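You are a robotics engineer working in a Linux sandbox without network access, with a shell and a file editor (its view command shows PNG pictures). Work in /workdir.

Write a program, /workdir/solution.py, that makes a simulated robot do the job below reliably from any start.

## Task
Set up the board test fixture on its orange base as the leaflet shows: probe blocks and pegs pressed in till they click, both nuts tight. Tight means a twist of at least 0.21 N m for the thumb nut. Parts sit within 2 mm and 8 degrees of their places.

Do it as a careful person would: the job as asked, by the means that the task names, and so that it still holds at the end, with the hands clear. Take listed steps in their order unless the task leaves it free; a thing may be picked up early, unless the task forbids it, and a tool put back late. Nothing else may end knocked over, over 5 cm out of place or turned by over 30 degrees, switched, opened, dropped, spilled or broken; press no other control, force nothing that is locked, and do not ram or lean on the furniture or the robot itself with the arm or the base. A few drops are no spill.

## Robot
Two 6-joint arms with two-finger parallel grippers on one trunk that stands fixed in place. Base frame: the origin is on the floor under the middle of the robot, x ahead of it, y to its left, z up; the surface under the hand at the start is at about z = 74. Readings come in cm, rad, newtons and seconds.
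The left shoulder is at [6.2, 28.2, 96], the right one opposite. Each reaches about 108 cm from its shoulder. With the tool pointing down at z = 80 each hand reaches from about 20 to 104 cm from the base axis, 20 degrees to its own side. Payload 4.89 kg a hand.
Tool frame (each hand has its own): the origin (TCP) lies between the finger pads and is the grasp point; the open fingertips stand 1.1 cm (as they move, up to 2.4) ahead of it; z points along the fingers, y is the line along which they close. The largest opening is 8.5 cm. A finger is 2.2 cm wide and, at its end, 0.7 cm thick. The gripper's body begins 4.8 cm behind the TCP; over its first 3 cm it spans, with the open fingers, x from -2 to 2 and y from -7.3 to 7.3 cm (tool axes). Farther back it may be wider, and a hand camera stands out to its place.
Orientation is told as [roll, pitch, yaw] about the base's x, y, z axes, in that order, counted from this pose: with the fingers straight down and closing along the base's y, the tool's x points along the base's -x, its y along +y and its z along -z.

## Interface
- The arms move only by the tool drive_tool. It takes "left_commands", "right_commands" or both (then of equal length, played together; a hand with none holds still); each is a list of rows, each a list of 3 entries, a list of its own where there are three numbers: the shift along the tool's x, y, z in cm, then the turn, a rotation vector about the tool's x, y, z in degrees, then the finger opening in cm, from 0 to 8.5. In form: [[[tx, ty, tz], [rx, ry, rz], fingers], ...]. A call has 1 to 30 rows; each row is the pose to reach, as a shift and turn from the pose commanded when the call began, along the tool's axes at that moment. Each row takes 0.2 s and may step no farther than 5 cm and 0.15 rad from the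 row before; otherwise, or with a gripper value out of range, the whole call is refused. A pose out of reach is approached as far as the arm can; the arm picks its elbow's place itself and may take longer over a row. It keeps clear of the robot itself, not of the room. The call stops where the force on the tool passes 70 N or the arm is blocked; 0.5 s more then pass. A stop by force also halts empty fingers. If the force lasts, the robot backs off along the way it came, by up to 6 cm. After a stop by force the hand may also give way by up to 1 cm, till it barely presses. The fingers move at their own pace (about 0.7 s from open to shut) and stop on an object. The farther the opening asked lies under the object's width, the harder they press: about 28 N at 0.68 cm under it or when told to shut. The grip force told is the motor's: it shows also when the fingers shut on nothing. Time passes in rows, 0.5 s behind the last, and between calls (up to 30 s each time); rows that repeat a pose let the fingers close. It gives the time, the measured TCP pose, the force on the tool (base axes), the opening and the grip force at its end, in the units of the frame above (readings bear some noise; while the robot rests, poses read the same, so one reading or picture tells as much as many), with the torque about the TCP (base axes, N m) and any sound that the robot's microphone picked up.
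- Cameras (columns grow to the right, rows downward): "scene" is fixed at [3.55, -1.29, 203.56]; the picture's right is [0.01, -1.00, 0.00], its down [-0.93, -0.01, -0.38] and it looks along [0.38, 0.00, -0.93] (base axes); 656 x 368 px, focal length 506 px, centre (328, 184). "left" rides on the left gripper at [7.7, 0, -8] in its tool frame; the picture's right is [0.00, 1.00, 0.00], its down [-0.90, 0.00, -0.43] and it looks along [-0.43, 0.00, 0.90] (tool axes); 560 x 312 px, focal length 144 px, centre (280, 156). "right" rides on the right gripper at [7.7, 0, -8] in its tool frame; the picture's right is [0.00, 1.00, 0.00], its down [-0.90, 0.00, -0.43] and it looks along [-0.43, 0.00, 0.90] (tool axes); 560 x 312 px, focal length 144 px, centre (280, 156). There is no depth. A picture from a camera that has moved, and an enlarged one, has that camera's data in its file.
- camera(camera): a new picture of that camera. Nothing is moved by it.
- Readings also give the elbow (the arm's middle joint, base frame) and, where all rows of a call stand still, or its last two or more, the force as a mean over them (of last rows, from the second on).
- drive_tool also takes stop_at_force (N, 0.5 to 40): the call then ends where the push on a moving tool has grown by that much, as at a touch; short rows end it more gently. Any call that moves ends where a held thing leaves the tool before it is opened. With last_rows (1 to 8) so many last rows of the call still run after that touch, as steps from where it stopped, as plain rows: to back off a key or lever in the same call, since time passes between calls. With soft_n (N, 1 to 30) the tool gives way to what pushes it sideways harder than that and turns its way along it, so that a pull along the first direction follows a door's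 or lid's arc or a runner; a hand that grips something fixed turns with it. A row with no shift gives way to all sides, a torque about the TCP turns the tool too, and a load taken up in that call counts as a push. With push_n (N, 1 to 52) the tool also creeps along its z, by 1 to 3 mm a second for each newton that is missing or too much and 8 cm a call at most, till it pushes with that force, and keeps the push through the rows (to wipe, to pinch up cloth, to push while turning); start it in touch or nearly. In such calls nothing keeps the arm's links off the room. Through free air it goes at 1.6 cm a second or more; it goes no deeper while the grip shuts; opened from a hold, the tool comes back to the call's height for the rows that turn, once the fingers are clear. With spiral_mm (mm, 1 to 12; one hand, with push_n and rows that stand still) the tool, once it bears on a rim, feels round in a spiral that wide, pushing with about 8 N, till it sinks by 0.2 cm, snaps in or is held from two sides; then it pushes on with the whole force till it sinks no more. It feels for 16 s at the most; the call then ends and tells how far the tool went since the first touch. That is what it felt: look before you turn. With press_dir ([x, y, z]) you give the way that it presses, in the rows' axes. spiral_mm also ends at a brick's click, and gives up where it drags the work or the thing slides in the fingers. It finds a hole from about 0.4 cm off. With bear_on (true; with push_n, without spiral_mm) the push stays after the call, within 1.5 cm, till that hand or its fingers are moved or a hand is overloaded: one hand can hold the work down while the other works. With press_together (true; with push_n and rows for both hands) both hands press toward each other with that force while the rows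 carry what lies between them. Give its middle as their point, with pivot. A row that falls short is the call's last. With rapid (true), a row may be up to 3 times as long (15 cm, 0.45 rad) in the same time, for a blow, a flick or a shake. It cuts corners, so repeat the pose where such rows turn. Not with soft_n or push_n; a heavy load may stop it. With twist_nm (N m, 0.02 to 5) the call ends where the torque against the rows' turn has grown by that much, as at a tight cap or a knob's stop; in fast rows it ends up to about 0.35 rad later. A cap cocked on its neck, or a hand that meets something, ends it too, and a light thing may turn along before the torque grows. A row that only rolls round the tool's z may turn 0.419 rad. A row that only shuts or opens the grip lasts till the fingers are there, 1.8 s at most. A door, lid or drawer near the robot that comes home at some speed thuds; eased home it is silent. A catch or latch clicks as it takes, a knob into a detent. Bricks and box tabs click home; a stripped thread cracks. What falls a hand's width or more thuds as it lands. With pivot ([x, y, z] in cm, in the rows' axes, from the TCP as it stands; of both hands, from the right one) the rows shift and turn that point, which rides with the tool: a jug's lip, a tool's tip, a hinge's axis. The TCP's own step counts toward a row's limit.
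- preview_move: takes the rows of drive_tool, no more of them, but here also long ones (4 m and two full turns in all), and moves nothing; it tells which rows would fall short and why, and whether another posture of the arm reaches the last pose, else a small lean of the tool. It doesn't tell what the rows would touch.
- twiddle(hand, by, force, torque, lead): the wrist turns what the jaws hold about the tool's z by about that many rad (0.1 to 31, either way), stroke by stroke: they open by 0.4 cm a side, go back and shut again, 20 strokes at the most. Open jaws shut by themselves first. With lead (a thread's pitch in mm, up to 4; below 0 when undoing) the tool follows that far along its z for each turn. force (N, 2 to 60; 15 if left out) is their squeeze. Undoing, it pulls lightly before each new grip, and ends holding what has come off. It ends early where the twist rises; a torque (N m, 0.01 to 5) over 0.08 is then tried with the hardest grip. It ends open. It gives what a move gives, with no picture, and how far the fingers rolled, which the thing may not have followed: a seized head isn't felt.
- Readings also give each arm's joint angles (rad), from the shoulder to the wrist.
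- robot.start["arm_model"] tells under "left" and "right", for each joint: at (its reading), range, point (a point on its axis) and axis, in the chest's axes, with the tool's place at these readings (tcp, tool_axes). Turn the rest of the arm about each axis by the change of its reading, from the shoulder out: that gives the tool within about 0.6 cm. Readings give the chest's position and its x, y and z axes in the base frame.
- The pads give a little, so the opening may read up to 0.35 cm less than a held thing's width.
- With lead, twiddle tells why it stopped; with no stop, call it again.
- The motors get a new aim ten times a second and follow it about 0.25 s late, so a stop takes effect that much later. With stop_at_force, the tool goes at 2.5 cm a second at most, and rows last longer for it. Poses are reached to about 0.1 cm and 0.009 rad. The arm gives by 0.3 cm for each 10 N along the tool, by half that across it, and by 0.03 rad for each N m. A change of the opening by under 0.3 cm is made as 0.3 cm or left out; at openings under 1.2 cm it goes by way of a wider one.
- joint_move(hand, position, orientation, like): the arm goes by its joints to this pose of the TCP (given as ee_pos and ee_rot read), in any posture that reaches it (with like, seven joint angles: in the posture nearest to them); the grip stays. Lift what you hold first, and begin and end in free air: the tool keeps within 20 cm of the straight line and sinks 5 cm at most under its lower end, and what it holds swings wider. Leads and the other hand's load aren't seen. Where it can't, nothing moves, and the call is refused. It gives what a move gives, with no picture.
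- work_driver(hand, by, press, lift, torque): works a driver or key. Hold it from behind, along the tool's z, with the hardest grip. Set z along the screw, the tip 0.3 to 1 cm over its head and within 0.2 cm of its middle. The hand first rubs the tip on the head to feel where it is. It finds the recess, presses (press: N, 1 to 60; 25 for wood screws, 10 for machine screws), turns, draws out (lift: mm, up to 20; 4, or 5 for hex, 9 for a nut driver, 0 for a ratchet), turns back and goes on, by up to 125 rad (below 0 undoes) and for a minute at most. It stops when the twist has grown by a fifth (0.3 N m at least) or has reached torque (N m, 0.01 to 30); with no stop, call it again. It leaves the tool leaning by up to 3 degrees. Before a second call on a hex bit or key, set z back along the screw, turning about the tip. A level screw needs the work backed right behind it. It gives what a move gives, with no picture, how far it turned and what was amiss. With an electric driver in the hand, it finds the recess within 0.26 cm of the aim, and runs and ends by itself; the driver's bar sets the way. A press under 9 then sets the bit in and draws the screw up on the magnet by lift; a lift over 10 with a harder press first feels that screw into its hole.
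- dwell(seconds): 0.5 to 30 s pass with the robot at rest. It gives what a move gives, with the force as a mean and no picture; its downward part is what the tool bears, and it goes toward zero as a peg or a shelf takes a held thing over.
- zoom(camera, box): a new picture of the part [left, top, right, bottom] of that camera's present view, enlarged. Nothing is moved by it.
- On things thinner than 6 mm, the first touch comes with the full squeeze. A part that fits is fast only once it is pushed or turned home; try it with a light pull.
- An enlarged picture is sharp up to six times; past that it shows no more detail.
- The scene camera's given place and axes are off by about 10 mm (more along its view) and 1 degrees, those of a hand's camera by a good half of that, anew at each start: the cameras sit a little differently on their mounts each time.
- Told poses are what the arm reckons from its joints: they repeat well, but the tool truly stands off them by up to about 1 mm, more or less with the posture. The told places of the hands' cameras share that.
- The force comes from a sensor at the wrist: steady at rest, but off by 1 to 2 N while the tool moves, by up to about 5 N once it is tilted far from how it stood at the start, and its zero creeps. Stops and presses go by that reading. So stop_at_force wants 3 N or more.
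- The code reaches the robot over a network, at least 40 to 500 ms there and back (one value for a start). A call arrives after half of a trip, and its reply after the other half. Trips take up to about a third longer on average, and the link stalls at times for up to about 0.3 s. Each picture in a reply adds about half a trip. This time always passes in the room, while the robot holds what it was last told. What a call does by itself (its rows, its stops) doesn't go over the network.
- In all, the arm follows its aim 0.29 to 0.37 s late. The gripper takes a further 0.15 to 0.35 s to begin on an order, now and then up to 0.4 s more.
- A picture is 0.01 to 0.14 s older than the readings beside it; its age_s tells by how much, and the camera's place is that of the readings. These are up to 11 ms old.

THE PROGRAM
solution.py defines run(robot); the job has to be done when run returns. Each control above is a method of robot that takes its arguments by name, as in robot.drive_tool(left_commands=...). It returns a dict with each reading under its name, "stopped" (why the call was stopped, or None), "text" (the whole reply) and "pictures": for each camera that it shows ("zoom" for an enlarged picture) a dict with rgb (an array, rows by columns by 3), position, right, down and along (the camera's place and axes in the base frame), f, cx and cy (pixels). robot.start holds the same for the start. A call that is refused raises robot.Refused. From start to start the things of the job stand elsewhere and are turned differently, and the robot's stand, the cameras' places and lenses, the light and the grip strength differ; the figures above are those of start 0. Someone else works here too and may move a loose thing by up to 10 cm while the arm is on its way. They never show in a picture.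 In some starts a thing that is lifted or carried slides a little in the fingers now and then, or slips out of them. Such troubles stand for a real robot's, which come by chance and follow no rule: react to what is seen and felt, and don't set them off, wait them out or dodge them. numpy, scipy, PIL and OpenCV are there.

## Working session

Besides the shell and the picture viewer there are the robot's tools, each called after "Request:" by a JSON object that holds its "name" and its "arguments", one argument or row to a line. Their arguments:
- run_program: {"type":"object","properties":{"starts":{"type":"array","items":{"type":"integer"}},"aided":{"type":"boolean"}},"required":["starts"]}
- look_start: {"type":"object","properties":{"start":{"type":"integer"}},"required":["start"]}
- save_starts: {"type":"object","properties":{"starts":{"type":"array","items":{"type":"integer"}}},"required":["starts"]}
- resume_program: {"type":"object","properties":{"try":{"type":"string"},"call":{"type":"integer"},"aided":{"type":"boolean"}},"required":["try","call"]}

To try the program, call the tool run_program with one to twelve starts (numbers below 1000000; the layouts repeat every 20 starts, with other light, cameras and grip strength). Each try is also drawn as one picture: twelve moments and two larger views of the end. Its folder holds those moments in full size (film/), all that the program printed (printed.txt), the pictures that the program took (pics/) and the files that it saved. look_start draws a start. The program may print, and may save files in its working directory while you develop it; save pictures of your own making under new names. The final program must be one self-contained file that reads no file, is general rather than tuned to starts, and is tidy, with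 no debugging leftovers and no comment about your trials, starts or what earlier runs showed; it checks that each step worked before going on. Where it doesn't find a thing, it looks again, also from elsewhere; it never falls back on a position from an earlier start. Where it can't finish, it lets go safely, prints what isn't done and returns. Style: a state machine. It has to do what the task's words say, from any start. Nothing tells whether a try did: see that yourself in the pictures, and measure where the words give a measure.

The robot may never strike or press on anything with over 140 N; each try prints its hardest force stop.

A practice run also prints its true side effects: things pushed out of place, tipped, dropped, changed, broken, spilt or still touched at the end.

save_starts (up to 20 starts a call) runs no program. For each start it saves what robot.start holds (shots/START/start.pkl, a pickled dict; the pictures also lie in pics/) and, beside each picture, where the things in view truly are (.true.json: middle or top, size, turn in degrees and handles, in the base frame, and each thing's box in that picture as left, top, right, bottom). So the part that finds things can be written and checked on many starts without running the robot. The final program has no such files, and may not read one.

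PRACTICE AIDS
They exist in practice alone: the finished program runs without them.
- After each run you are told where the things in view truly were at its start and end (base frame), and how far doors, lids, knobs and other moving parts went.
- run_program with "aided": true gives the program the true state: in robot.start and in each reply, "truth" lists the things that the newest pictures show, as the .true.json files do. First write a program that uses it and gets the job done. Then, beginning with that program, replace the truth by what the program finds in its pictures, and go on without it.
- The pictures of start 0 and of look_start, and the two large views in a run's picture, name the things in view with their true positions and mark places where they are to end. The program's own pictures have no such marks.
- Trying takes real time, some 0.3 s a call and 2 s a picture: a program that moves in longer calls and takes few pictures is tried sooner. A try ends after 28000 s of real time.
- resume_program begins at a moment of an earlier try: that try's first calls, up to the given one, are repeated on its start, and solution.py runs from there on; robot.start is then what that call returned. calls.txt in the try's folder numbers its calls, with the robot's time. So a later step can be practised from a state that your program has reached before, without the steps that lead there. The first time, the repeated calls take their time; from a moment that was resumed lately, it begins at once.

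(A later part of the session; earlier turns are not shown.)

```bash
cd /workdir && cat src/50_job.py
```

```text
# ---------------------------------------------------------------- the job

class Step:
    """One part to fit: its place on the base, the level that the fingers must stay over, and how it goes in."""

    def __init__(self, kind, place, floor, entry, push, slack=0.0):
        self.kind, self.place, self.floor = kind, pose(place), floor
        self.entry, self.push, self.slack = entry, push, slack
        self.clicks = kind is PEG_KIND or kind.shape is BLOCK
        self.placed = False  # whether a part may already be in the place
        self.clicked, self.tight, self.failures, self.relays, self.presses = False, False, 0, 0, 0


def leaflet_steps():
    bridge_top = SLEEVE_LENGTH + BRIDGE_THICK
    return ([Step(BLOCK_KINDS[colour], (x, y, 0), 0, 0.9, 18) for colour, (x, y) in SLOTS.items()]
            + [Step(POST_KIND, (x, y, 0), 0, 1.15, 8, 0.4) for x, y in POST_HOLES]
            + [Step(BOARD_KIND, (0, 0, POST_HEIGHT + BOARD_THICK), 0, 0.9, 5)]
            + [Step(SLEEVE_KIND, (x, y, SLEEVE_LENGTH), 0, STUD_TOP, 6) for x, y in STUDS]
            + [Step(BRIDGE_KIND, (0, 0, bridge_top), 0, STUD_TOP - SLEEVE_LENGTH, 8)]
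            + [Step(NUT_KIND, (x, y, bridge_top + NUT_THICK + THREAD), bridge_top, 1.2, 5, 0.3) for x, y in STUDS]
            + [Step(PEG_KIND, (x, y, bridge_top + 1.4), bridge_top, 3.6, 5, 2.0) for x, y in PEG_HOLES])


THREAD = 0.6  # how far a nut runs down its thread
RUN_DOWN = [(12.0, 0.24)] * 4 + [(5.0, 0.24), (3.0, 0.215), (3.0, 0.215)]  # turns, each with the twist (N m) that ends it
FIRM_TWIST = 0.3
MOST_FAILURES, MOST_MISHAPS, MOST_STATES = 7, 25, 400
State = enum.Enum("State", "CALIBRATE SURVEY CHOOSE LOCATE PICK CARRY SEAT TIGHTEN PRESS CHECK RECOVER SET_DOWN "
                           "FINISH DONE")


class Job:
    """The state machine. Each state is the method of its name and gives the next state."""

    def __init__(self, robot):
        self.robot, self.arms = robot, [Arm(robot, "left"), Arm(robot, "right")]
        self.arm, self.bench, self.steps = self.arms[0], None, leaflet_steps()
        self.grip, self.seat_aim, self.placing, self.left_at = None, None, None, None
        self.surveys, self.mishaps, self.bad_grips = 0, 0, []

    def run(self, state=State.CALIBRATE):
        for count in range(MOST_STATES + 4):
            stuck = self.mishaps > MOST_MISHAPS or any(step.failures > MOST_FAILURES for step in self.steps)
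            if (stuck or count >= MOST_STATES) and state is not State.SET_DOWN:
                state = State.FINISH
            try:
                state = getattr(self, state.name.lower())()
            except Exception as trouble:  # whatever it is, the robot has to back off and let go safely
                self.tell(f"{state.name.lower()}: {trouble}")
                state = self.after_trouble(state)
            if state is State.DONE:
                break
        for step in self.steps:
            print(f"Not done: the {step.kind.name} at {step.place[:2, 3].round(1)} on the base.")

    def after_trouble(self, state):
        self.mishaps += 1
        if state in (State.LOCATE, State.PICK):
            self.bad_grips.append(self.grip.tool)
        return State.DONE if state is State.FINISH else State.RECOVER

    def after_failure(self, state):
        self.step.failures += 1
        return state

    def tell(self, text):
        print(text)

    @property
    def step(self):
        return self.steps[0]

    # moving about

    def planner(self, but=None, bold=False, finished=False):
        """A planner for the bench as it is, or with the fixture finished; a bold one doesn't mind low clutter."""
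        obstacles = self.bench.obstacles(but, bold) + [SUPERSTRUCTURE.moved(self.bench.base)] * finished
        return Planner(obstacles, -0.15 if bold else 0.05)

    def hand_and_load(self, opening=None):
        arm = self.arm
        balls = [hand_balls(round(arm.width, 1)), hand_balls(round(arm.width if opening is None else opening, 1))]
        return np.vstack(balls + ([arm.load.balls()] if arm.load else []))

    def travel(self, goal, opening=None, beside=()):
        """Takes the working hand up, across and down to a pose; beside are further things in the way."""
        planner = self.planner()
        planner.obstacles += [solid for thing in beside for solid in thing.solids]
        corners = planner.route(self.arm, self.arm.aim, goal, self.hand_and_load(opening))
        if corners is None:
            raise Trouble("there is no clear way")
        self.arm.go(*corners, opening=opening)

    def rise(self, arm, z):
        goal = shifted(arm.aim, max(0.0, z - arm.aim[2, 3]) * UP)
        while goal[2, 3] > arm.aim[2, 3] + 0.5 and arm.posture(goal) is None:
            goal = shifted(goal, -UP)
        if goal[2, 3] > arm.aim[2, 3] + 0.5:
            arm.go(goal)

    def take_arm(self, arm):
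        """Makes an arm the working one, with the other out of the way."""
        for other in self.arms:
            if other is not arm and gap(other.T, other.parking) > 2:
                self.arm = other
                self.travel(other.parking)
        self.arm = arm

    def glance(self, span, yaw, aside, distance=21.0, but=None, unlike=()):
        """A picture of some points from above and a little to one side, from elsewhere than the unlike views."""
        arm, middle = self.arm, span.mean(0)
        planner, solids, options = self.planner(), self.bench.solids(but), []
        balls = self.hand_and_load()
        for turned, side, further in itertools.product((0, 0.8, -0.8, 1.6, -1.6), (aside, -aside, 0), (0, 4, 9)):
            R = hand_turn(yaw + turned)
            T = shifted(arm.viewpoint(middle, R, distance + further), side * R[:, 1])
            if planner.ease(arm, T) > 0 and clearance(carry_balls(T, balls), planner.obstacles + [TABLE]) > 1.5:
                eye = arm.camera_at(T)[:3, 3]
                hidden = but is not None and np.any([solid.hides(span, eye) for solid in solids if solid.reach > 3], 0).mean()
                cost = abs(turned) + 0.7 * (side == 0) + 0.1 * further + 3 * hidden + 0.01 * gap(T, arm.T)
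                options.append((cost + 3 * sum(norm((eye - view.eye)[:2]) < 6 for view in unlike), T))
        for _, T in sorted(options, key=lambda one: one[0])[:6]:
            corners = planner.route(arm, arm.aim, T, balls)
            if corners:
                arm.go(*corners)
                return arm.look(span)
        raise Trouble("there is no place to look from")

    # finding the fixture and the parts

    def calibrate(self):
        """Finds the base, and learns from it how each hand's camera sits."""
        base = None
        for x, y in ((54, 22), (44, 30), (62, 16), (54, 22)):
            go_together({arm: pose((x, -y * arm.inward, 103), hand_turn(0)) for arm in self.arms})
            for arm in self.arms:
                for spot in colour_spots(arm.look(), "orange", TABLE_Z + BASE_HEIGHT, 90, 450):
                    base = base if base is not None else find_base(arm.look(around(spot, 11)), TABLE_Z)
            for arm, other in (self.arms, self.arms[::-1]):
                if base is not None and not arm.lens.base_views:
                    base = self.circle_base(arm, other, base)
            if base is not None:
                self.bench = Bench(base)
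                return State.SURVEY
        self.tell("The fixture's base was not found.")
        return State.FINISH

    def circle_base(self, arm, other, base):
        views, arm.lens.offset = [], np.eye(4)
        for yaw, lean in ((0, (0, 0.3)), (1.3, (0.2, 0)), (0.6, (0, -0.25)), (-0.6, (0.3, 0)), (-1.3, (-0.25, 0)), (0, (0, 0))):
            T = arm.within_reach(arm.viewpoint(base[:3, 3], hand_turn(yaw * arm.inward, (lean[0] * arm.inward, lean[1])), 25))
            go_together({arm: T, other: other.parking})
            views.append(arm.look(Thing(BASE_KIND, base).top(0.5)))
        base = calibrate(views, base)
        arm.lens.base_views = views if base is not None else []
        return base

    def survey(self):
        """Looks over the bench with both cameras, from other places each time, and takes stock."""
        grids = (((-23, -10, 4), (31, 11, -11, -31), 99), ((-26, -15, -4, 7), (24, 2, -18, -38), 98),
                 ((-29, -19, -8, 2), (36, 16, -5, -25), 98))
        xs, ys, z = grids[self.surveys % len(grids)]
        x0, y0 = self.bench.base[:2, 3]
        if self.surveys:
            self.travel(self.arm.parking)
        for arm in self.arms:
            self.rise(arm, z)
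        views = []
        for k, x in [(1, x) for x in xs] + [(0, x) for x in xs[::-1]]:
            go_together({arm: arm.within_reach(pose((x0 + x + 7.7, y0 + y, z), hand_turn(0)))
                         for arm, y in zip(self.arms, ys[k::2])})
            views += [arm.look(carry(arm.camera_at(arm.T), [(-0.95, -0.8, 1), (0.95, 0.25, 1)])) for arm in self.arms]
        if not self.surveys:
            for lens in (arm.lens for arm in self.arms):
                own = [view for view in views if view.lens is lens]
                calibrate(lens.base_views + own, self.bench.base)
                balance(own, self.bench.base)
        self.surveys += 1
        held, counts = self.arm.load, collections.Counter(step.kind for step in self.steps)
        self.bench.take_stock(views, counts - collections.Counter([held.kind] if held else []))
        return State.CARRY if held else State.CHOOSE

    # choosing a part and a grip

    def final_seat(self):
        step, bench = self.step, self.bench
        T = bench.base @ step.place
        if step.kind is PEG_KIND:
            bridge = next(part for part in bench.fitted if part.kind is BRIDGE_KIND)
            T = bench.base @ bridge.T @ shifted(step.place, -bridge.T[2, 3] * UP)
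        return Seat(T, bench.base[2, 3] + step.floor, step.entry, step.slack, True)

    def tray_seats(self, thing):
        """The tray's empty places in which a part that lies can be stood up."""
        others = [other.middle for other in self.bench.loose if other.kind is not TRAY_KIND]
        return [Seat(T, T[2, 3], self.step.entry, 0.6) for T in self.bench.sockets(thing.kind)
                if lies(thing.kind, thing.T) and all(norm((other - T[:3, 3])[:2]) > 2 for other in others)]

    def open_seats(self, thing):
        """Places on the bare bench where a part can be laid so that it is well gripped and fitted next."""
        kind, now, later = thing.kind, self.planner(thing), self.planner(thing, finished=True)

        def handy(goal):
            laid = Thing(kind, goal)
            picks = [grip for grip in later.picks(laid, self.arms, angles(50, 15)) if grip.room > 0.4 and grip.cost < 1.8]
            return picks and (kind is not self.step.kind or now.transfers(picks[:4], [self.final_seat()] + self.tray_seats(laid)))

        spots = [np.r_[spot, TABLE_Z] for spot in self.bench.free_spots]
        spots = [spot for spot in spots if clearance(np.r_[spot, 4.0][None], later.obstacles) > 0]
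        spots.sort(key=lambda spot: norm(spot - thing.middle) + norm(spot - self.bench.base[:3, 3]))
        seats = []
        for rest in [rest @ twin for rest, _ in kind.rests for twin in kind.twins if (rest @ twin)[2, 2] > -0.5]:
            goals = (flat(*spot, yaw) @ centred(kind, rest) for spot in spots[:90:5] for yaw in angles(360, 45))
            seats += [Seat(goal, TABLE_Z, 0.0, 0.3) for goal in itertools.islice(filter(handy, goals), 10)]
        return seats

    def plan(self, things, arms):
        """The best grip on one of the things, with its seat: the final one if it can be, else one on the way."""
        due = things[0].kind is self.step.kind
        sorts = [functools.cache(seats) for seats in (lambda _: [self.final_seat()] * due, self.tray_seats, self.open_seats)]
        for least_room in (ENOUGH, 0.05, -0.15)[:1 + due + (due and self.step.failures > 0)]:
            planners = [self.planner(thing, bold=least_room < 0) for thing in things]
            picks = [[grip for grip in planner.picks(thing, arms) if grip.room >= least_room]
                     for planner, thing in zip(planners, things)]
            for grip in itertools.chain(*picks):
                grip.cost += 4 * max(0.0, SURE - grip.thing.score) + sum(
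                    2.0 for tool in self.bad_grips if gap(tool, grip.tool) < 1.5 and norm((tool - grip.tool)[:3, :3]) < 0.6)
            for seats in sorts:
                plans = [planner.first_with_route(planner.transfers(some, seats(some[0].thing)))
                         for planner, some in zip(planners, picks) if some]
                if any(plans):
                    _, self.grip, self.seat_aim = min(filter(None, plans), key=lambda one: one[0])
                    return True
        return False

    def hemmed_in(self, thing):
        """Whether the finished fixture would leave too little room to take a part where it lies."""
        planner = Planner([solid for other in self.bench.loose if other.kind in (TRAY_KIND, PLATE_KIND) for solid in other.solids]
                          + moved(BASE.solids + [SUPERSTRUCTURE], self.bench.base) + self.bench.tall + self.bench.low, ENOUGH + 0.1)
        return not planner.picks(thing, self.arms)

    def rank(self, thing):
        """Parts that lie on the fixture are taken first, and doubtful ones last."""
        on_base = (np.abs(carry(inverse(self.bench.base), thing.middle)[:2]) < BASE.solids[0].half[:2]).all()
        return 2 if thing.score < SURE else 0 if on_base else 1

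    def choose(self):
        if not self.steps:
            return State.FINISH
        if self.step.placed:
            return State.CHECK
        things = self.bench.all_of(self.step.kind)
        if self.step.kind in (SLEEVE_KIND, BRIDGE_KIND) and self.step.failures < 3:
            for thing in self.bench.all_of(PEG_KIND):
                if self.hemmed_in(thing) and self.plan([thing], self.arms):
                    return State.LOCATE
        for _, some in itertools.groupby(sorted(things, key=self.rank), self.rank):
            if self.plan(list(some), self.arms):
                return State.LOCATE
        self.tell(f"No {self.step.kind.name} is {'within reach' if things else 'in sight'}; looking again.")
        self.bench.refuted += [(thing.kind, thing.middle) for thing in things if self.step.failures]
        return self.after_failure(State.SURVEY)

    def locate(self):
        """Looks at the part from two sides, and ends with the open fingers lined up behind their grip."""
        thing, views = self.grip.thing, []
        self.take_arm(self.grip.arm)
        for _ in range(2):
            views.append(self.glance(thing.span(1.5), yaw_and_lean(self.grip.tool[:3, :3])[0], 7, but=thing, unlike=views))
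            there = self.bench.refit(thing, views)
            if there and thing.score > SURE:
                break
        for _ in range(3):
            if not there:
                self.tell(f"The {thing.kind.name} is not where it was seen; looking again.")
                self.bench.refuted.append((thing.kind, thing.middle))
                return self.after_failure(State.SURVEY)
            if not self.plan([thing], [self.arm]):
                break
            self.travel(self.grip.tool @ raised(-HOVER), self.grip.opening)
            views.append(self.arm.look(thing.span(0.7)))
            before, planned = thing.T, self.grip.tool
            there = self.bench.refit(thing, views)
            self.grip.follow(thing.T @ inverse(before))
            if there and gap(planned, self.grip.tool) < 0.6 and norm((planned - self.grip.tool)[:3, :3]) < 0.2:
                return State.PICK
        return self.after_failure(State.CHOOSE)

    # moving a part

    def pick(self):
        arm, grip = self.arm, self.grip
        arm.settle(grip.tool @ raised(-HOVER + 0.5))
        stopped = arm.drive(arm.path([grip.tool], 0.1), stop_at_force=8)
        if stopped:
            raise Trouble(f"the fingers met something on their way to the {grip.thing.kind.name}")
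        arm.settle(grip.tool)
        arm.grip(0)
        if abs(arm.width - grip.width) > 0.4:
            raise Trouble(f"the fingers missed the {grip.thing.kind.name}")
        arm.load = grip.load()
        arm.load.T[[0, 2], 3] += (inverse(arm.T) @ grip.tool)[[0, 2], 3]
        self.bench.lift(grip.thing)
        self.step.placed = False
        arm.go(shifted(arm.aim, LIFT * UP), speed=0.08)
        return State.CARRY

    def carry(self):
        """Looks at the seat with the part in hand, and lines the part up over it."""
        arm, bench, seat = self.arm, self.bench, self.seat_aim
        self.take_arm(arm)
        if seat.final:
            yaw = yaw_and_lean(self.best_placing(seat)[2][:3, :3])[0]
            large = arm.load.kind in (BOARD_KIND, BRIDGE_KIND)
            view = self.glance(Thing(BASE_KIND, bench.base).top(0.8), yaw, 11 if large else 5, 24)
            if not bench.follow_fixture([view], 1.0):
                self.tell("The fixture is not where it was seen; looking again.")
                return self.after_failure(State.SURVEY)
            seat = self.final_seat()
        self.placing = self.best_placing(seat)
        _, seat, tool, short = self.placing
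        self.step.placed = seat.final
        self.travel(shifted(tool, (max(seat.entry, short) + ABOVE) * UP))
        self.feel_load()
        return State.SEAT

    def best_placing(self, seat):
        arm = self.arm
        for bold in (False, True):
            for placing in self.planner(bold=bold).placings(arm, arm.aim, arm.load, self.grip.width, [seat]):
                return placing
        raise Trouble(f"the {arm.load.kind.name} can't be brought to its place")

    def feel_load(self):
        if self.arm.width < self.grip.width - 0.4:
            raise Trouble(f"the {self.arm.load.kind.name} is no longer in the fingers")

    def seat(self):
        """Lowers the part into its seat, feeling round for it where it bears on the rim."""
        arm, step = self.arm, self.step
        _, seat, tool, short = self.placing
        home, rim = tool[2, 3] + short, tool[2, 3] + max(seat.entry, short)
        to_click, clicks = seat.final and step.clicks and not short, arm.clicks
        arm.settle(shifted(tool, (rim + 0.6 - tool[2, 3]) * UP))
        for _ in range(4):
            arm.lower(home - 0.1, (rim, home), 7)
            self.feel_load()
            before = arm.T[2, 3]
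            if not seat.entry or (before < home + 0.25 and not to_click) or arm.clicks > clicks:
                break
            if short and before < rim - 0.5:
                arm.lower(home, (rim, home), 12)
                break
            arm.feel_round(step.push if seat.final else 8)
            self.feel_load()
            if arm.clicks > clicks or (before - arm.T[2, 3] < 0.1 and before < rim - 0.3):
                break
            if angle_between(arm.T[:3, 2], tool[:3, 2]) > 0.025:
                middle = arm.load.middle
                arm.drive(arm.path([pose(carry(arm.T, middle) - tool[:3, :3] @ middle, tool[:3, :3])], 0.2), stop_at_force=7)
        else:
            raise Trouble(f"the {step.kind.name} doesn't go into its place")
        step.clicked, self.left_at = arm.clicks > clicks, arm.T @ arm.load.T
        if step.kind is NUT_KIND and seat.final:
            if self.grip.tilt:
                self.let_go()
            return State.TIGHTEN
        self.let_go()
        if not seat.final:
            self.bench.loose.append(Thing(self.grip.thing.kind, seat.T))
            step.relays += 1
            return State.CHOOSE if step.relays < 4 else self.after_failure(State.CHOOSE)
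        return State.PRESS if step.clicks and not step.clicked else State.CHECK

    def let_go(self):
        arm = self.arm
        arm.drive([arm.T])
        arm.grip(self.grip.width + 0.9)
        arm.load = None
        arm.go(arm.aim @ raised(-HOVER), speed=0.3)

    def tighten(self):
        """Runs the nut down its thread till the wrist feels it grow tight, and then tries for a firmer twist."""
        arm, step, square = self.arm, self.step, self.arm.T
        if arm.load is None:
            square = self.tool_over(self.left_at[:3, 3] + NUT_KIND.grip_z * UP, angles(360, 15), 4.0)
            self.travel(square @ raised(-HOVER), 4.0)
            arm.settle(square, 0.2)
        arm.load = None
        step.tight = any(self.turn_nut(square, by, twist, 15)
                         and (self.turn_nut(square, 1.5, FIRM_TWIST, 60) or self.turn_nut(square, 1.5, twist, 60))
                         for by, twist in RUN_DOWN)
        arm.go(shifted(arm.aim, HOVER * UP), speed=0.3)
        return State.CHECK

    def turn_nut(self, square, by, twist, squeeze):
        """Turns the nut on and sets the hand square over it again; tells whether the twist was reached."""
        arm, deepest = self.arm, self.final_seat().T[2, 3] - THREAD + NUT_KIND.grip_z
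        arm.twiddle(by=by, lead=1.0, torque=twist, force=squeeze)
        reached = "twist" in (arm.reply["stopped"] or "")
        arm.settle(pose((*square[:2, 3], max(deepest, arm.T[2, 3])), square[:3, :3]))
        return reached

    def tool_over(self, point, yaws, opening):
        """The best of the poses at a point with the fingers down."""
        arm, planner = self.arm, self.planner()
        return min((pose(point, hand_turn(yaw)) for yaw in yaws),
                   key=lambda T: planner.strain(arm, T, 5) - 4 * planner.room(T, opening)
                   + 0.1 * abs(arm.unwound(T)[0] - arm.unwound(arm.T)[0]))

    def press(self):
        """Presses the part home with the fingertips."""
        arm, step, seat = self.arm, self.step, self.final_seat()
        opening, top = (0.0, 0.0) if step.kind is PEG_KIND else (0.55, 1.8)
        yaws = yaw_of(seat.T) + (angles(360, 15) if step.kind is PEG_KIND else np.array([PI / 2, -PI / 2]))
        tool = self.tool_over(seat.T[:3, 3] + (top + fingertip(opening)) * UP, yaws, opening)
        proud = max(0.0, (self.left_at - seat.T)[2, 3])
        self.travel(shifted(tool, (proud + 1.8) * UP), opening, [Thing(step.kind, shifted(seat.T, proud * UP))])
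        arm.settle(shifted(tool, (proud + 0.7) * UP))
        clicks = arm.clicks
        arm.lower(tool[2, 3] - 0.75, (tool[2, 3],), 24)
        step.presses += 1
        step.clicked = arm.clicks > clicks or (step.presses > 1 and arm.T[2, 3] < tool[2, 3] + 0.1)
        arm.go(shifted(tool, HOVER * UP), speed=0.5)
        return State.CHECK

    def check(self):
        """Sees whether the part sits in its place, and what is to be done if it doesn't."""
        arm, step, bench = self.arm, self.step, self.bench
        place = shifted(self.final_seat().T, -THREAD * UP * (step.kind is NUT_KIND))
        thing, views, off = Thing(step.kind, place), [], None
        self.take_arm(arm)
        if arm.opening < 1.0:
            arm.grip(3.0)
        if gap(arm.T, place) < 9:
            views.append(arm.look(thing.span(1.0)))
            off = bench.misfit(thing, views)
        if off is None or off > 0.2:
            thing = Thing(step.kind, place)
            views.append(self.glance(thing.span(1.5), yaw_and_lean(arm.T[:3, :3])[0], 7, but=thing, unlike=views))
            off = bench.misfit(thing, views)
        if off is None:
            self.tell(f"The {step.kind.name} isn't in its place; looking for it.")
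            step.placed = False
            return self.after_failure(State.SURVEY)
        if off < 0.3 and step.clicked == step.clicks and step.tight == (step.kind is NUT_KIND):
            bench.fitted.append(Thing(step.kind, inverse(bench.base) @ place))
            self.steps.pop(0)
            return State.CHOOSE
        self.tell(f"The {step.kind.name} isn't home yet.")
        self.left_at = thing.T
        if norm((thing.T - place)[:2, 3]) < 0.3 and (step.kind is NUT_KIND or step.clicks and step.presses < 3):
            return self.after_failure(State.PRESS if step.clicks else State.TIGHTEN)
        step.presses = 0
        bench.loose.append(thing)
        return self.after_failure(State.LOCATE if self.plan([thing], self.arms) else State.SURVEY)

    # when a step fails, and at the end

    def recover(self):
        """Backs off; a part still in the fingers is tried again or laid down, and a lost one is looked for."""
        arm = self.arm
        if self.bench is None:
            return State.CALIBRATE if self.mishaps < 3 else State.FINISH
        arm.note(self.robot.dwell(seconds=1.0))
        arm.aim = arm.T
        if arm.load and arm.width > self.grip.width - 0.4:
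            self.step.placed = False
            self.rise(arm, self.bench.base[2, 3] + STUD_TOP + 8)
            return self.after_failure(State.SET_DOWN if self.step.failures % 2 else State.CARRY)
        arm.load = None
        arm.grip(max(arm.width, self.grip.opening if self.grip else 3.0))
        arm.drive(arm.path([arm.aim @ raised(-HOVER)], 0.3))
        arm.aim = arm.T
        return self.after_failure(State.CHECK if self.step.placed else State.SURVEY)

    def set_down(self):
        """Lays a part that can't be fitted as it is held on a bare spot of the bench."""
        arm, planner, balls = self.arm, self.planner(finished=True), self.hand_and_load()
        low = TABLE_Z + arm.aim[2, 3] - lowest(arm.aim, balls)
        goals = sorted((pose((*spot, low + 1.5), arm.aim[:3, :3]) for spot in self.bench.free_spots), key=lambda T: gap(T, arm.T))
        routes = (planner.route(arm, arm.aim, T, balls) for T in goals
                  if planner.ease(arm, T) > 0.2 and clearance(carry_balls(T, balls), planner.obstacles) > 3)
        if not arm.drive(arm.path(next(filter(None, routes), [arm.aim]))):
            arm.lower(low - 0.1, (low,), 5)
        self.let_go()
        return State.SURVEY

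    def finish(self):
        if self.arm.load:
            return State.SET_DOWN
        for arm in self.arms:
            self.rise(arm, 100)
        go_together({arm: arm.parking for arm in self.arms})
        return State.DONE


def run(robot):
    Job(robot).run()
```

```bash
cd /workdir && cat src/00_head.py src/10_parts.py
```

```text
"""Sets up the board test fixture in the order of its leaflet.

Lengths are in cm, angles in rad, and poses are 4 x 4 matrices in the robot's base frame.
A part's own z points up when the part stands as it does in the finished fixture.
"""
import collections
import copy
import enum
import functools
import itertools
import math

import cv2
import numpy as np
from scipy import fft
from scipy.optimize import least_squares
from scipy.spatial.transform import Rotation

# ---------------------------------------------------------------- geometry

UP = np.array([0.0, 0.0, 1.0])
FINGERS_DOWN = np.diag([-1.0, 1.0, -1.0])
PI = math.pi
rad = math.radians
norm = np.linalg.norm


def unit(v):
    v = np.asarray(v, float)
    return v / np.maximum(norm(v, axis=-1, keepdims=True), 1e-12)


def wrap(angle):
    return (angle + PI) % (2 * PI) - PI


def turn(vector):
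    return cv2.Rodrigues(np.asarray(vector, float))[0]


def turn_vector(R):
    return Rotation.from_matrix(R).as_rotvec()


def turn_z(angle):
    c, s = math.cos(angle), math.sin(angle)
    return np.array([[c, -s, 0.0], [s, c, 0.0], [0.0, 0.0, 1.0]])


def turn_onto(a, b):
    """The shortest turn that takes direction a to direction b."""
    a, b = unit(a), unit(b)
    axis = np.cross(a, b)
    return turn(unit(axis) * math.atan2(norm(axis), a @ b))


def angle_between(a, b):
    return math.acos(float(np.clip(unit(a) @ unit(b), -1, 1)))


def pose(p=(0, 0, 0), R=None):
    T = np.eye(4)
    T[:3, 3] = p
    if R is not None:
        T[:3, :3] = R
    return T


def flat(x, y, z, yaw=0.0):
    return pose((x, y, z), turn_z(yaw))


def inverse(T):
    R = T[:3, :3].T
    return pose(-R @ T[:3, 3], R)


def carry(T, points):
    return np.asarray(points, float) @ T[:3, :3].T + T[:3, 3]


def shifted(T, shift):
    return pose(T[:3, 3] + shift, T[:3, :3])


def yaw_of(T):
    return math.atan2(T[1, 0], T[0, 0])


def tilt_of(T):
    return angle_between(T[:3, 2], UP)


def heading(angle):
    return np.array([math.cos(angle), math.sin(angle), 0.0])


def gap(A, B):
    return float(norm(A[:3, 3] - B[:3, 3]))


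def hand_turn(yaw, lean=(0.0, 0.0)):
    """Tool axes for fingers down, turned by yaw and then leant about a level rotation vector."""
    return turn((lean[0], lean[1], 0.0)) @ turn_z(yaw) @ FINGERS_DOWN


def yaw_and_lean(R):
    lean = turn_onto(-UP, R[:, 2])
    return yaw_of(lean.T @ R @ FINGERS_DOWN), turn_vector(lean)[:2]


class Solid:
    """A box, or a cylinder along its z, given by its middle and half sizes."""

    def __init__(self, T, half, is_round=False):
        self.T, self.half, self.is_round = T, np.array(half, float), is_round
        self.reach = float(norm(self.half))

    def moved(self, T):
        return Solid(T @ self.T, self.half, self.is_round)

    def corners(self):
        return carry(self.T, np.array(list(itertools.product((-1, 1), repeat=3))) * self.half)

    def distance(self, points):
        q = (points - self.T[:3, 3]) @ self.T[:3, :3]
        if self.is_round:
            d = np.stack([np.hypot(q[..., 0], q[..., 1]) - self.half[0], np.abs(q[..., 2]) - self.half[2]], -1)
        else:
            d = np.abs(q) - self.half
        return norm(np.maximum(d, 0), axis=-1) + np.minimum(d.max(-1), 0)

    def hides(self, points, eye, shrink=0.03):
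        """Which points lie behind this solid as seen from the eye."""
        R, half = self.T[:3, :3], self.half - shrink
        o = (eye - self.T[:3, 3]) @ R
        d = (points - eye) @ R
        d = np.where(np.abs(d) < 1e-9, 1e-9, d)
        a, b = (-half - o) / d, (half - o) / d
        enter, leave = np.minimum(a, b).max(1), np.maximum(a, b).min(1)
        if self.is_round:
            aa, bb = (d[:, :2] ** 2).sum(1), d[:, :2] @ o[:2]
            root = bb ** 2 - aa * (o[:2] @ o[:2] - half[0] ** 2)
            span = np.sqrt(np.maximum(root, 0))
            enter, leave = np.maximum(enter, (-bb - span) / aa), np.minimum(leave, (-bb + span) / aa)
        return (enter < leave) & (enter < 1) & (leave > 0)


def box(x, y, half_x, half_y, z0, z1):
    return Solid(pose((x, y, (z0 + z1) / 2)), (half_x, half_y, (z1 - z0) / 2))


def rod(x, y, radius, z0, z1):
    return Solid(pose((x, y, (z0 + z1) / 2)), (radius, radius, (z1 - z0) / 2), True)


def moved(solids, T):
    return [s.moved(T) for s in solids]


def clearance(balls, solids, limit=5.0):
    """The least distance from balls (rows of x, y, z, radius) to solids, at most the limit."""
    centres, radii = balls[:, :3], balls[:, 3]
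    low, high = (centres - radii[:, None]).min(0), (centres + radii[:, None]).max(0)
    least = limit
    for solid in solids:
        middle = solid.T[:3, 3]
        if norm(middle - np.clip(middle, low, high)) - solid.reach < least:
            least = min(least, float((solid.distance(centres) - radii).min()))
    return least


def carry_balls(T, balls):
    return np.c_[carry(T, balls[:, :3]), balls[:, 3]]


def lowest(T, balls):
    return float((carry(T, balls[:, :3])[:, 2] - balls[:, 3]).min())

# ---------------------------------------------------------------- the parts' shapes

def ring(x, y, radius, z, count=20):
    a = np.arange(count) * 2 * PI / count
    return np.c_[x + radius * np.cos(a), y + radius * np.sin(a), 0 * a + z, -np.sin(a), np.cos(a), 0 * a]


def line(a, b, step=0.3):
    a, b = np.array(a, float), np.array(b, float)
    count = max(3, round(norm(b - a) / step))
    s = (np.arange(count)[:, None] + 1) / (count + 1)
    return np.c_[a + s * (b - a), np.tile(unit(b - a), (count, 1))]


def frame(x, y, half_x, half_y, z, step=0.3):
    corners = [(x + i * half_x, y + j * half_y, z) for i, j in ((1, 1), (-1, 1), (-1, -1), (1, -1))]
    return np.vstack([line(corners[k - 1], corners[k], step) for k in range(4)])


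class Shape:
    """Solids for clearance and hiding; edges (point and tangent) and round flanks for fitting."""

    def __init__(self, solids, edges, flanks=()):
        self.solids, self.edges, self.flanks = solids, np.vstack(edges), flanks
        self.corners = np.vstack([solid.corners() for solid in solids])
        self.middle = (self.corners.min(0) + self.corners.max(0)) / 2

    def outline(self, eye):
        """The edges that show to an eye given in the shape's own frame."""
        edges = [self.edges]
        away, bearing = math.hypot(eye[0], eye[1]), math.atan2(eye[1], eye[0])
        for radius, z0, z1 in self.flanks:
            if away > 2 * radius:
                for side in (-1, 1):
                    x, y, _ = radius * heading(bearing + side * math.acos(radius / away))
                    edges.append(line((x, y, z0), (x, y, z1), 0.2)[:, :] * [1, 1, 1, side, side, side])
        edges = np.vstack(edges)
        for solid in self.solids:
            edges = edges[~solid.hides(edges[:, :3], eye)]
        return edges


def corners(x, y):
    return [(i * x, j * y) for i in (-1, 1) for j in (-1, 1)]


TABLE_Z = 74.0
BASE_HEIGHT, TRAY_HEIGHT, PLATE_HEIGHT, BRIDGE_REST = 3.2, 3.9, 0.8, 2.8
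SLOTS = {"red": (-3.3, 0.8), "yellow": (-1.1, -0.8), "blue": (1.1, 0.8), "green": (3.3, -0.8)}
POST_HOLES = corners(6.0, 2.1)
STUDS = [(-9.2, 0.0), (9.2, 0.0)]
PEG_HOLES = corners(4.0, 1.6)
PADS = [((i - 3.5) * 1.36, j * 1.68) for i in range(8) for j in (-1, 0, 1) if j or abs(i - 3.5) > 1]
TRAY_ROWS = [(i - 1.5) * 4.6 for i in range(4)]
TRAY_PITCH = 4.5
STUD_TOP, POST_HEIGHT, SLEEVE_LENGTH, BRIDGE_THICK, BOARD_THICK, NUT_THICK = 8.0, 2.4, 5.2, 1.0, 0.2, 1.4

# Origins: the middle of the top face for the base, tray, plate, board, bridge, sleeve, nut and peg;
# the middle of the shoulder that they stand on for the block and post.
BASE = Shape([box(0, 0, 11, 6, -BASE_HEIGHT, 0), box(-8.6, -4.8, 1.5, 0.9, 0, 1.8)]
             + [rod(x, y, 0.4, 0, STUD_TOP) for x, y in STUDS],
             [frame(0, 0, 11, 6, 0, 0.8)] + [frame(x, y, 0.9, 1.5, 0, 0.45) for x, y in SLOTS.values()]
             + [ring(x, y, 0.39, 0, 10) for x, y in POST_HOLES])
TRAY = Shape([box(0, 0, 9.25, 6.75, -TRAY_HEIGHT, 0)],
             [frame(0, 0, 9.25, 6.75, 0, 0.6)] + [ring(x, TRAY_PITCH, 0.36, 0, 10) for x in TRAY_ROWS])
PLATE = Shape([box(0, 0, 5.5, 6, -PLATE_HEIGHT, 0)] + [rod(2.6, y, 0.3, 0, 1.8) for y in (-3, 3)],
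              [frame(0, 0, 5.5, 6, 0, 0.6)])
BLOCK = Shape([box(0, 0, 0.65, 1.2, 0.15, 1.8), box(0, 0, 0.26, 0.68, -0.85, 0.15), box(0, 0, 0.1, 0.9, 1.8, 2.4)],
              [frame(0, 0, 0.64, 1.19, 1.8, 0.15), frame(0, 0, 0.64, 1.19, 0.15, 0.3), frame(0, 0, 0.25, 0.67, -0.85, 0.2)]
              + [line((x, y, 0.15), (x, y, 1.8), 0.25) for x, y in corners(0.64, 1.19)]
              + [line((x, y, -0.85), (x, y, 0.15), 0.2) for x, y in corners(0.25, 0.67)])
POST = Shape([rod(0, 0, 0.65, 0, POST_HEIGHT), rod(0, 0, 0.3, -1.1, 0), rod(0, 0, 0.2, POST_HEIGHT, 3.3)],
             [ring(0, 0, 0.63, POST_HEIGHT, 32), ring(0, 0, 0.64, 0, 16)],
             [(0.65, 0, POST_HEIGHT), (0.3, -0.9, 0), (0.2, POST_HEIGHT, 2.9)])
BOARD = Shape([box(0, 0, 6.8, 2.8, -BOARD_THICK, 0), box(0, 0, 1.3, 0.9, 0, 1.3), box(5.9, 0, 0.6, 0.9, 0, 0.7)],
              [frame(0, 0, 6.8, 2.8, 0, 0.6)] + [ring(x, y, 0.28, 0, 8) for x, y in PADS]
              + [ring(x, y, 0.26, 0, 8) for x, y in POST_HOLES])
SLEEVE = Shape([rod(0, 0, 0.9, -SLEEVE_LENGTH, 0)],
               [ring(0, 0, 0.9, z, 28) for z in (0, -SLEEVE_LENGTH)]
               + [ring(0, 0, 0.44, z, 16) for z in (0, -SLEEVE_LENGTH)], [(0.9, -SLEEVE_LENGTH, 0)])
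BRIDGE = Shape([box(0, 0, 10.6, 2.6, -BRIDGE_THICK, 0)],
               [frame(0, 0, 10.6, 2.58, 0, 0.6)] + [ring(x, y, 0.47, 0, 16) for x, y in STUDS]
               + [ring(x, y, 0.34, 0, 12) for x, y in PEG_HOLES])
NUT = Shape([rod(0, 0, 1.4, -1.0, 0), rod(0, 0, 0.9, -NUT_THICK, -1.0)],
            [ring(0, 0, 1.39, z, 40) for z in (0, -1.0)] + [ring(0, 0, 0.45, z, 20) for z in (0, -NUT_THICK)]
            + [ring(0, 0, 0.89, -NUT_THICK, 32)], [(1.39, -1.0, 0)])
PEG = Shape([rod(0, 0, 0.7, -1.4, 0), rod(0, 0, 0.28, -5.0, -1.4)],
            [ring(0, 0, 0.68, 0, 20), ring(0, 0, 0.68, -1.4, 20), ring(0, 0, 0.26, -5.0, 12),
             ring(0, 0, 0.27, -4.65, 12)], [(0.7, -1.4, 0), (0.28, -4.6, -1.4)])
PEG_HEAD = Shape(PEG.solids[:1], [ring(0, 0, 0.68, -0.05, 28), ring(0, 0, 0.69, -1.25, 28)], PEG.flanks[:1])


def lying(height, tilt=90):
    return pose((0, 0, height), turn((0, -rad(tilt), 0)))


def raised(height):
    return pose((0, 0, height))


def angles(span, step):
    return np.radians(np.arange(0, span, step))


class Kind:
    """A sort of thing: its shape, the ways it rests, its colours, and where the fingers take it.

    rests: a pose over the ground with the yaws worth trying, the usual one first.
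    marks: a colour with points inside the thing that show it.
    grips: turns about its z, each with the width between the fingers and the half depth across them.
    grip_z: the TCP's height for a grip from above; waist: the height gripped when it lies.
    twins: poses in which it looks and works the same; flips: poses in which it only looks much the same.
    pinches: further grips for tight places when it lies: height, turn from across it, width, depth past its axis.
    """

    def __init__(self, name, shape, rests, marks, grips=(), grip_z=0.0, waist=None, twins=(), flips=(), pinches=()):
        self.name, self.shape, self.rests, self.grips, self.pinches = name, shape, rests, grips, pinches
        self.marks = [(colour, np.array(points, float)) for colour, points in marks]
        self.grip_z, self.waist, self.twins, self.flips = grip_z, waist, [np.eye(4), *twins], flips
        self.is_round, self.is_small = shape.solids[0].is_round, shape.solids[0].reach < 4

    def rests_as(self, T):
        """Whether a thing at this pose stands upright or lies as it does on a level top."""
        return any(abs(tilt_of(T) - tilt) < 0.003 for tilt in [0.0] + [tilt_of(rest) for rest, _ in self.rests])


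def all_round(width):
    return [(yaw, width, width / 2) for yaw in angles(360, 15)]


def end_for_end(length):
    return pose((0, 0, -length), turn((PI, 0, 0)))


HALF_TURN = pose(R=turn_z(PI))
BASE_KIND = Kind("base", BASE, [(raised(BASE_HEIGHT), angles(360, 3))],
                 [("orange", [(x, y, 0) for x in (-4, 0, 4, 8.6) for y in (-4.8, 4.8)]),
                  ("dark", [(-9.6, -4.8, 1), (-7.6, -4.8, 1)])])
TRAY_KIND = Kind("tray", TRAY, [(raised(TRAY_HEIGHT), angles(360, 3))],
                 [("cream", [(x, y, 0) for x in (-4.6, 0, 4.6) for y in (2.3, 5.8)])])
PLATE_KIND = Kind("plate", PLATE, [(raised(PLATE_HEIGHT), angles(360, 3))],
                  [("slate", [(x, y, 0) for x, y in corners(4, 4.5)]), ("dark", [(2.6, -3, 0.8), (2.6, 3, 0.8)])])
BLOCK_KINDS = {colour: Kind(colour + " block", BLOCK,
                            [(raised(0.85), angles(180, 10)), (lying(0.65), angles(360, 10)),
                             (lying(1.2) @ pose(R=turn_z(PI / 2)), angles(360, 10))],
                            [(colour, [(0, y, z) for y in (-0.6, 0.6) for z in (0.5, 1.3)] + [(0, 0, -0.5)])],
                            [(k * PI / 2, *((1.3, 1.2) if k % 2 else (2.4, 0.65))) for k in range(4)], 2.75, 1.25,
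                            [HALF_TURN], [end_for_end(-1.95)], [(0.78, PI / 2, 3.3, 0.5)])
               for colour in SLOTS}
POST_KIND = Kind("post", POST, [(lying(0.65), angles(360, 7.5))],
                 [("metal", [(x, y, 2.15) for x, y in corners(0.25, 0.25)])], all_round(1.3), 3.2, 1.7,
                 flips=[end_for_end(-POST_HEIGHT)], pinches=[(1.1, PI / 2, 4.4, 0.5)])
BOARD_KIND = Kind("board", BOARD, [(raised(BOARD_THICK), angles(180, 3)), (raised(2.0), angles(180, 3))],
                  [("green", [(-5.9, 0, 0), (-3.4, 0.8, 0), (2.7, -0.8, 0)]), ("white", [(5.9, 0, 0.6)])],
                  [(0, 1.8, 0), (PI, 1.8, 0)], 2.75)
SLEEVE_KIND = Kind("sleeve", SLEEVE, [(raised(SLEEVE_LENGTH), [0]), (lying(0.9), angles(180, 7.5))],
                   [("cream", [(x, y, z) for x, y in corners(0.35, 0.35) for z in (-2, -3.5)])], all_round(1.8), -0.3, -1.1,
                   [end_for_end(SLEEVE_LENGTH)], pinches=[(-2.6, PI / 2, 5.2, 0.75), (-2.6, 0, 1.8, 0.75)])
BRIDGE_KIND = Kind("bridge", BRIDGE, [(raised(BRIDGE_REST), angles(180, 2)), (raised(BRIDGE_THICK), angles(180, 2))],
                   [("white", [(x, 0, 0) for x in (-6.5, -2, 2, 6.5)])], [(0, 5.2, 0), (PI, 5.2, 0)], 1.15,
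                   twins=[HALF_TURN])
NUT_KIND = Kind("nut", NUT, [(raised(NUT_THICK), [0]), (lying(1.4), angles(360, 10)), (end_for_end(0), [0])],
                [("yellow", [(x, y, -0.5) for x, y in corners(0.65, 0.65)])],
                [(yaw, 2.8, 0.8) for yaw in angles(360, 15)], 1.2, -0.2, flips=[end_for_end(NUT_THICK)])
PEG_KIND = Kind("peg", PEG, [(lying(0.866, 83), angles(360, 7.5))],
                [("dark", [(0, 0, -0.4), (0, 0, -1.0)]), ("dark", [(0, 0, -2.2), (0, 0, -3.4)]), ("reddish", [(0, 0, -4.8)])],
                all_round(1.4), 1.25, -0.7,
                pinches=[(-2.5, PI / 2 + skew, 5.05, 0.42) for skew in (0, -0.25, 0.25)] + [(-3.1, 0, 0.56, 0.35)])
SEATED_PEG_KIND = Kind("peg", PEG_HEAD, [], [("dark", [(x, y, -0.6) for x, y in corners(0.33, 0.33)])])


def fingertip(width):
    """How far the fingertips stand ahead of the TCP at this opening."""
    return math.sqrt(32.66 - (width / 2 - 0.55) ** 2) - 3.29


def hand_solids(width):
    """The fingers and palm in the tool frame, for telling what they hide."""
    tip, y = fingertip(width), width / 2
    solids = [box(0, 0, 2.2, 7.4, -12, -4.7)]
    for side in (-1, 1):
        solids += [box(0, side * (y + 0.35), 1.2, 0.42, tip - 3.8, tip + 0.08),
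                   box(0, side * (y + 1.0), 1.2, 0.45, tip - 3.8, tip - 0.55),
                   box(0, side * (y + 2.0), 2.0, 2.1, -5.0, tip - 3.5)]
    return solids


@functools.lru_cache(None)
def hand_balls(width):
    """The whole hand with its camera as balls in the tool frame, for clearance."""
    tip, y = fingertip(width), width / 2
    half = [(x, y + dy, tip, 0.0) for x in (-1.1, -0.55, 0, 0.55, 1.1) for dy in (0, 0.65)]
    half += [(x, y + 0.33, tip - dz, 0.35) for x in (-0.8, 0, 0.8) for dz in (0.35, 0.9, 1.5, 2.1, 2.8, 3.5)]
    half += [(x, y + 0.95, tip - dz, 0.42) for x in (-0.7, 0, 0.7) for dz in (1.1, 1.7, 2.3, 2.9, 3.5)]
    for s in np.linspace(0, 1, 5):
        half += [(x, (y + 2.1) * (1 - s) + 5.9 * s, (tip - 5.0) * (1 - s) + (tip - 9.6) * s, 1.05)
                 for x in (-0.6, 0.6)]
        half += [(x, (y + 0.75) * (1 - s) + 1.4 * s, (tip - 4.5) * (1 - s) - 7.5 * s, 0.85) for x in (-1.2, 0, 1.2)]
    half += [(0, 1.2, -6.9, 2.2), (0, 3.0, -9.0, 2.0), (-4.0, 0.7, -9.2, 1.8), (-4.0, 0.7, -11.0, 1.8)]
    half += [(x, 0.7, z, 1.15) for x, z in ((8.3, -9.1), (7.4, -9.7), (8.9, -10.5), (7.9, -11.0))]
    half = np.array(half)
    body = [(0, 0, z, 4.0) for z in (-11.5, -14.5, -17.5, -21.0)] + [(5.5, 0, -11.0, 1.2)]
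    return np.vstack([half, half * [1, -1, 1, 1], body])
```

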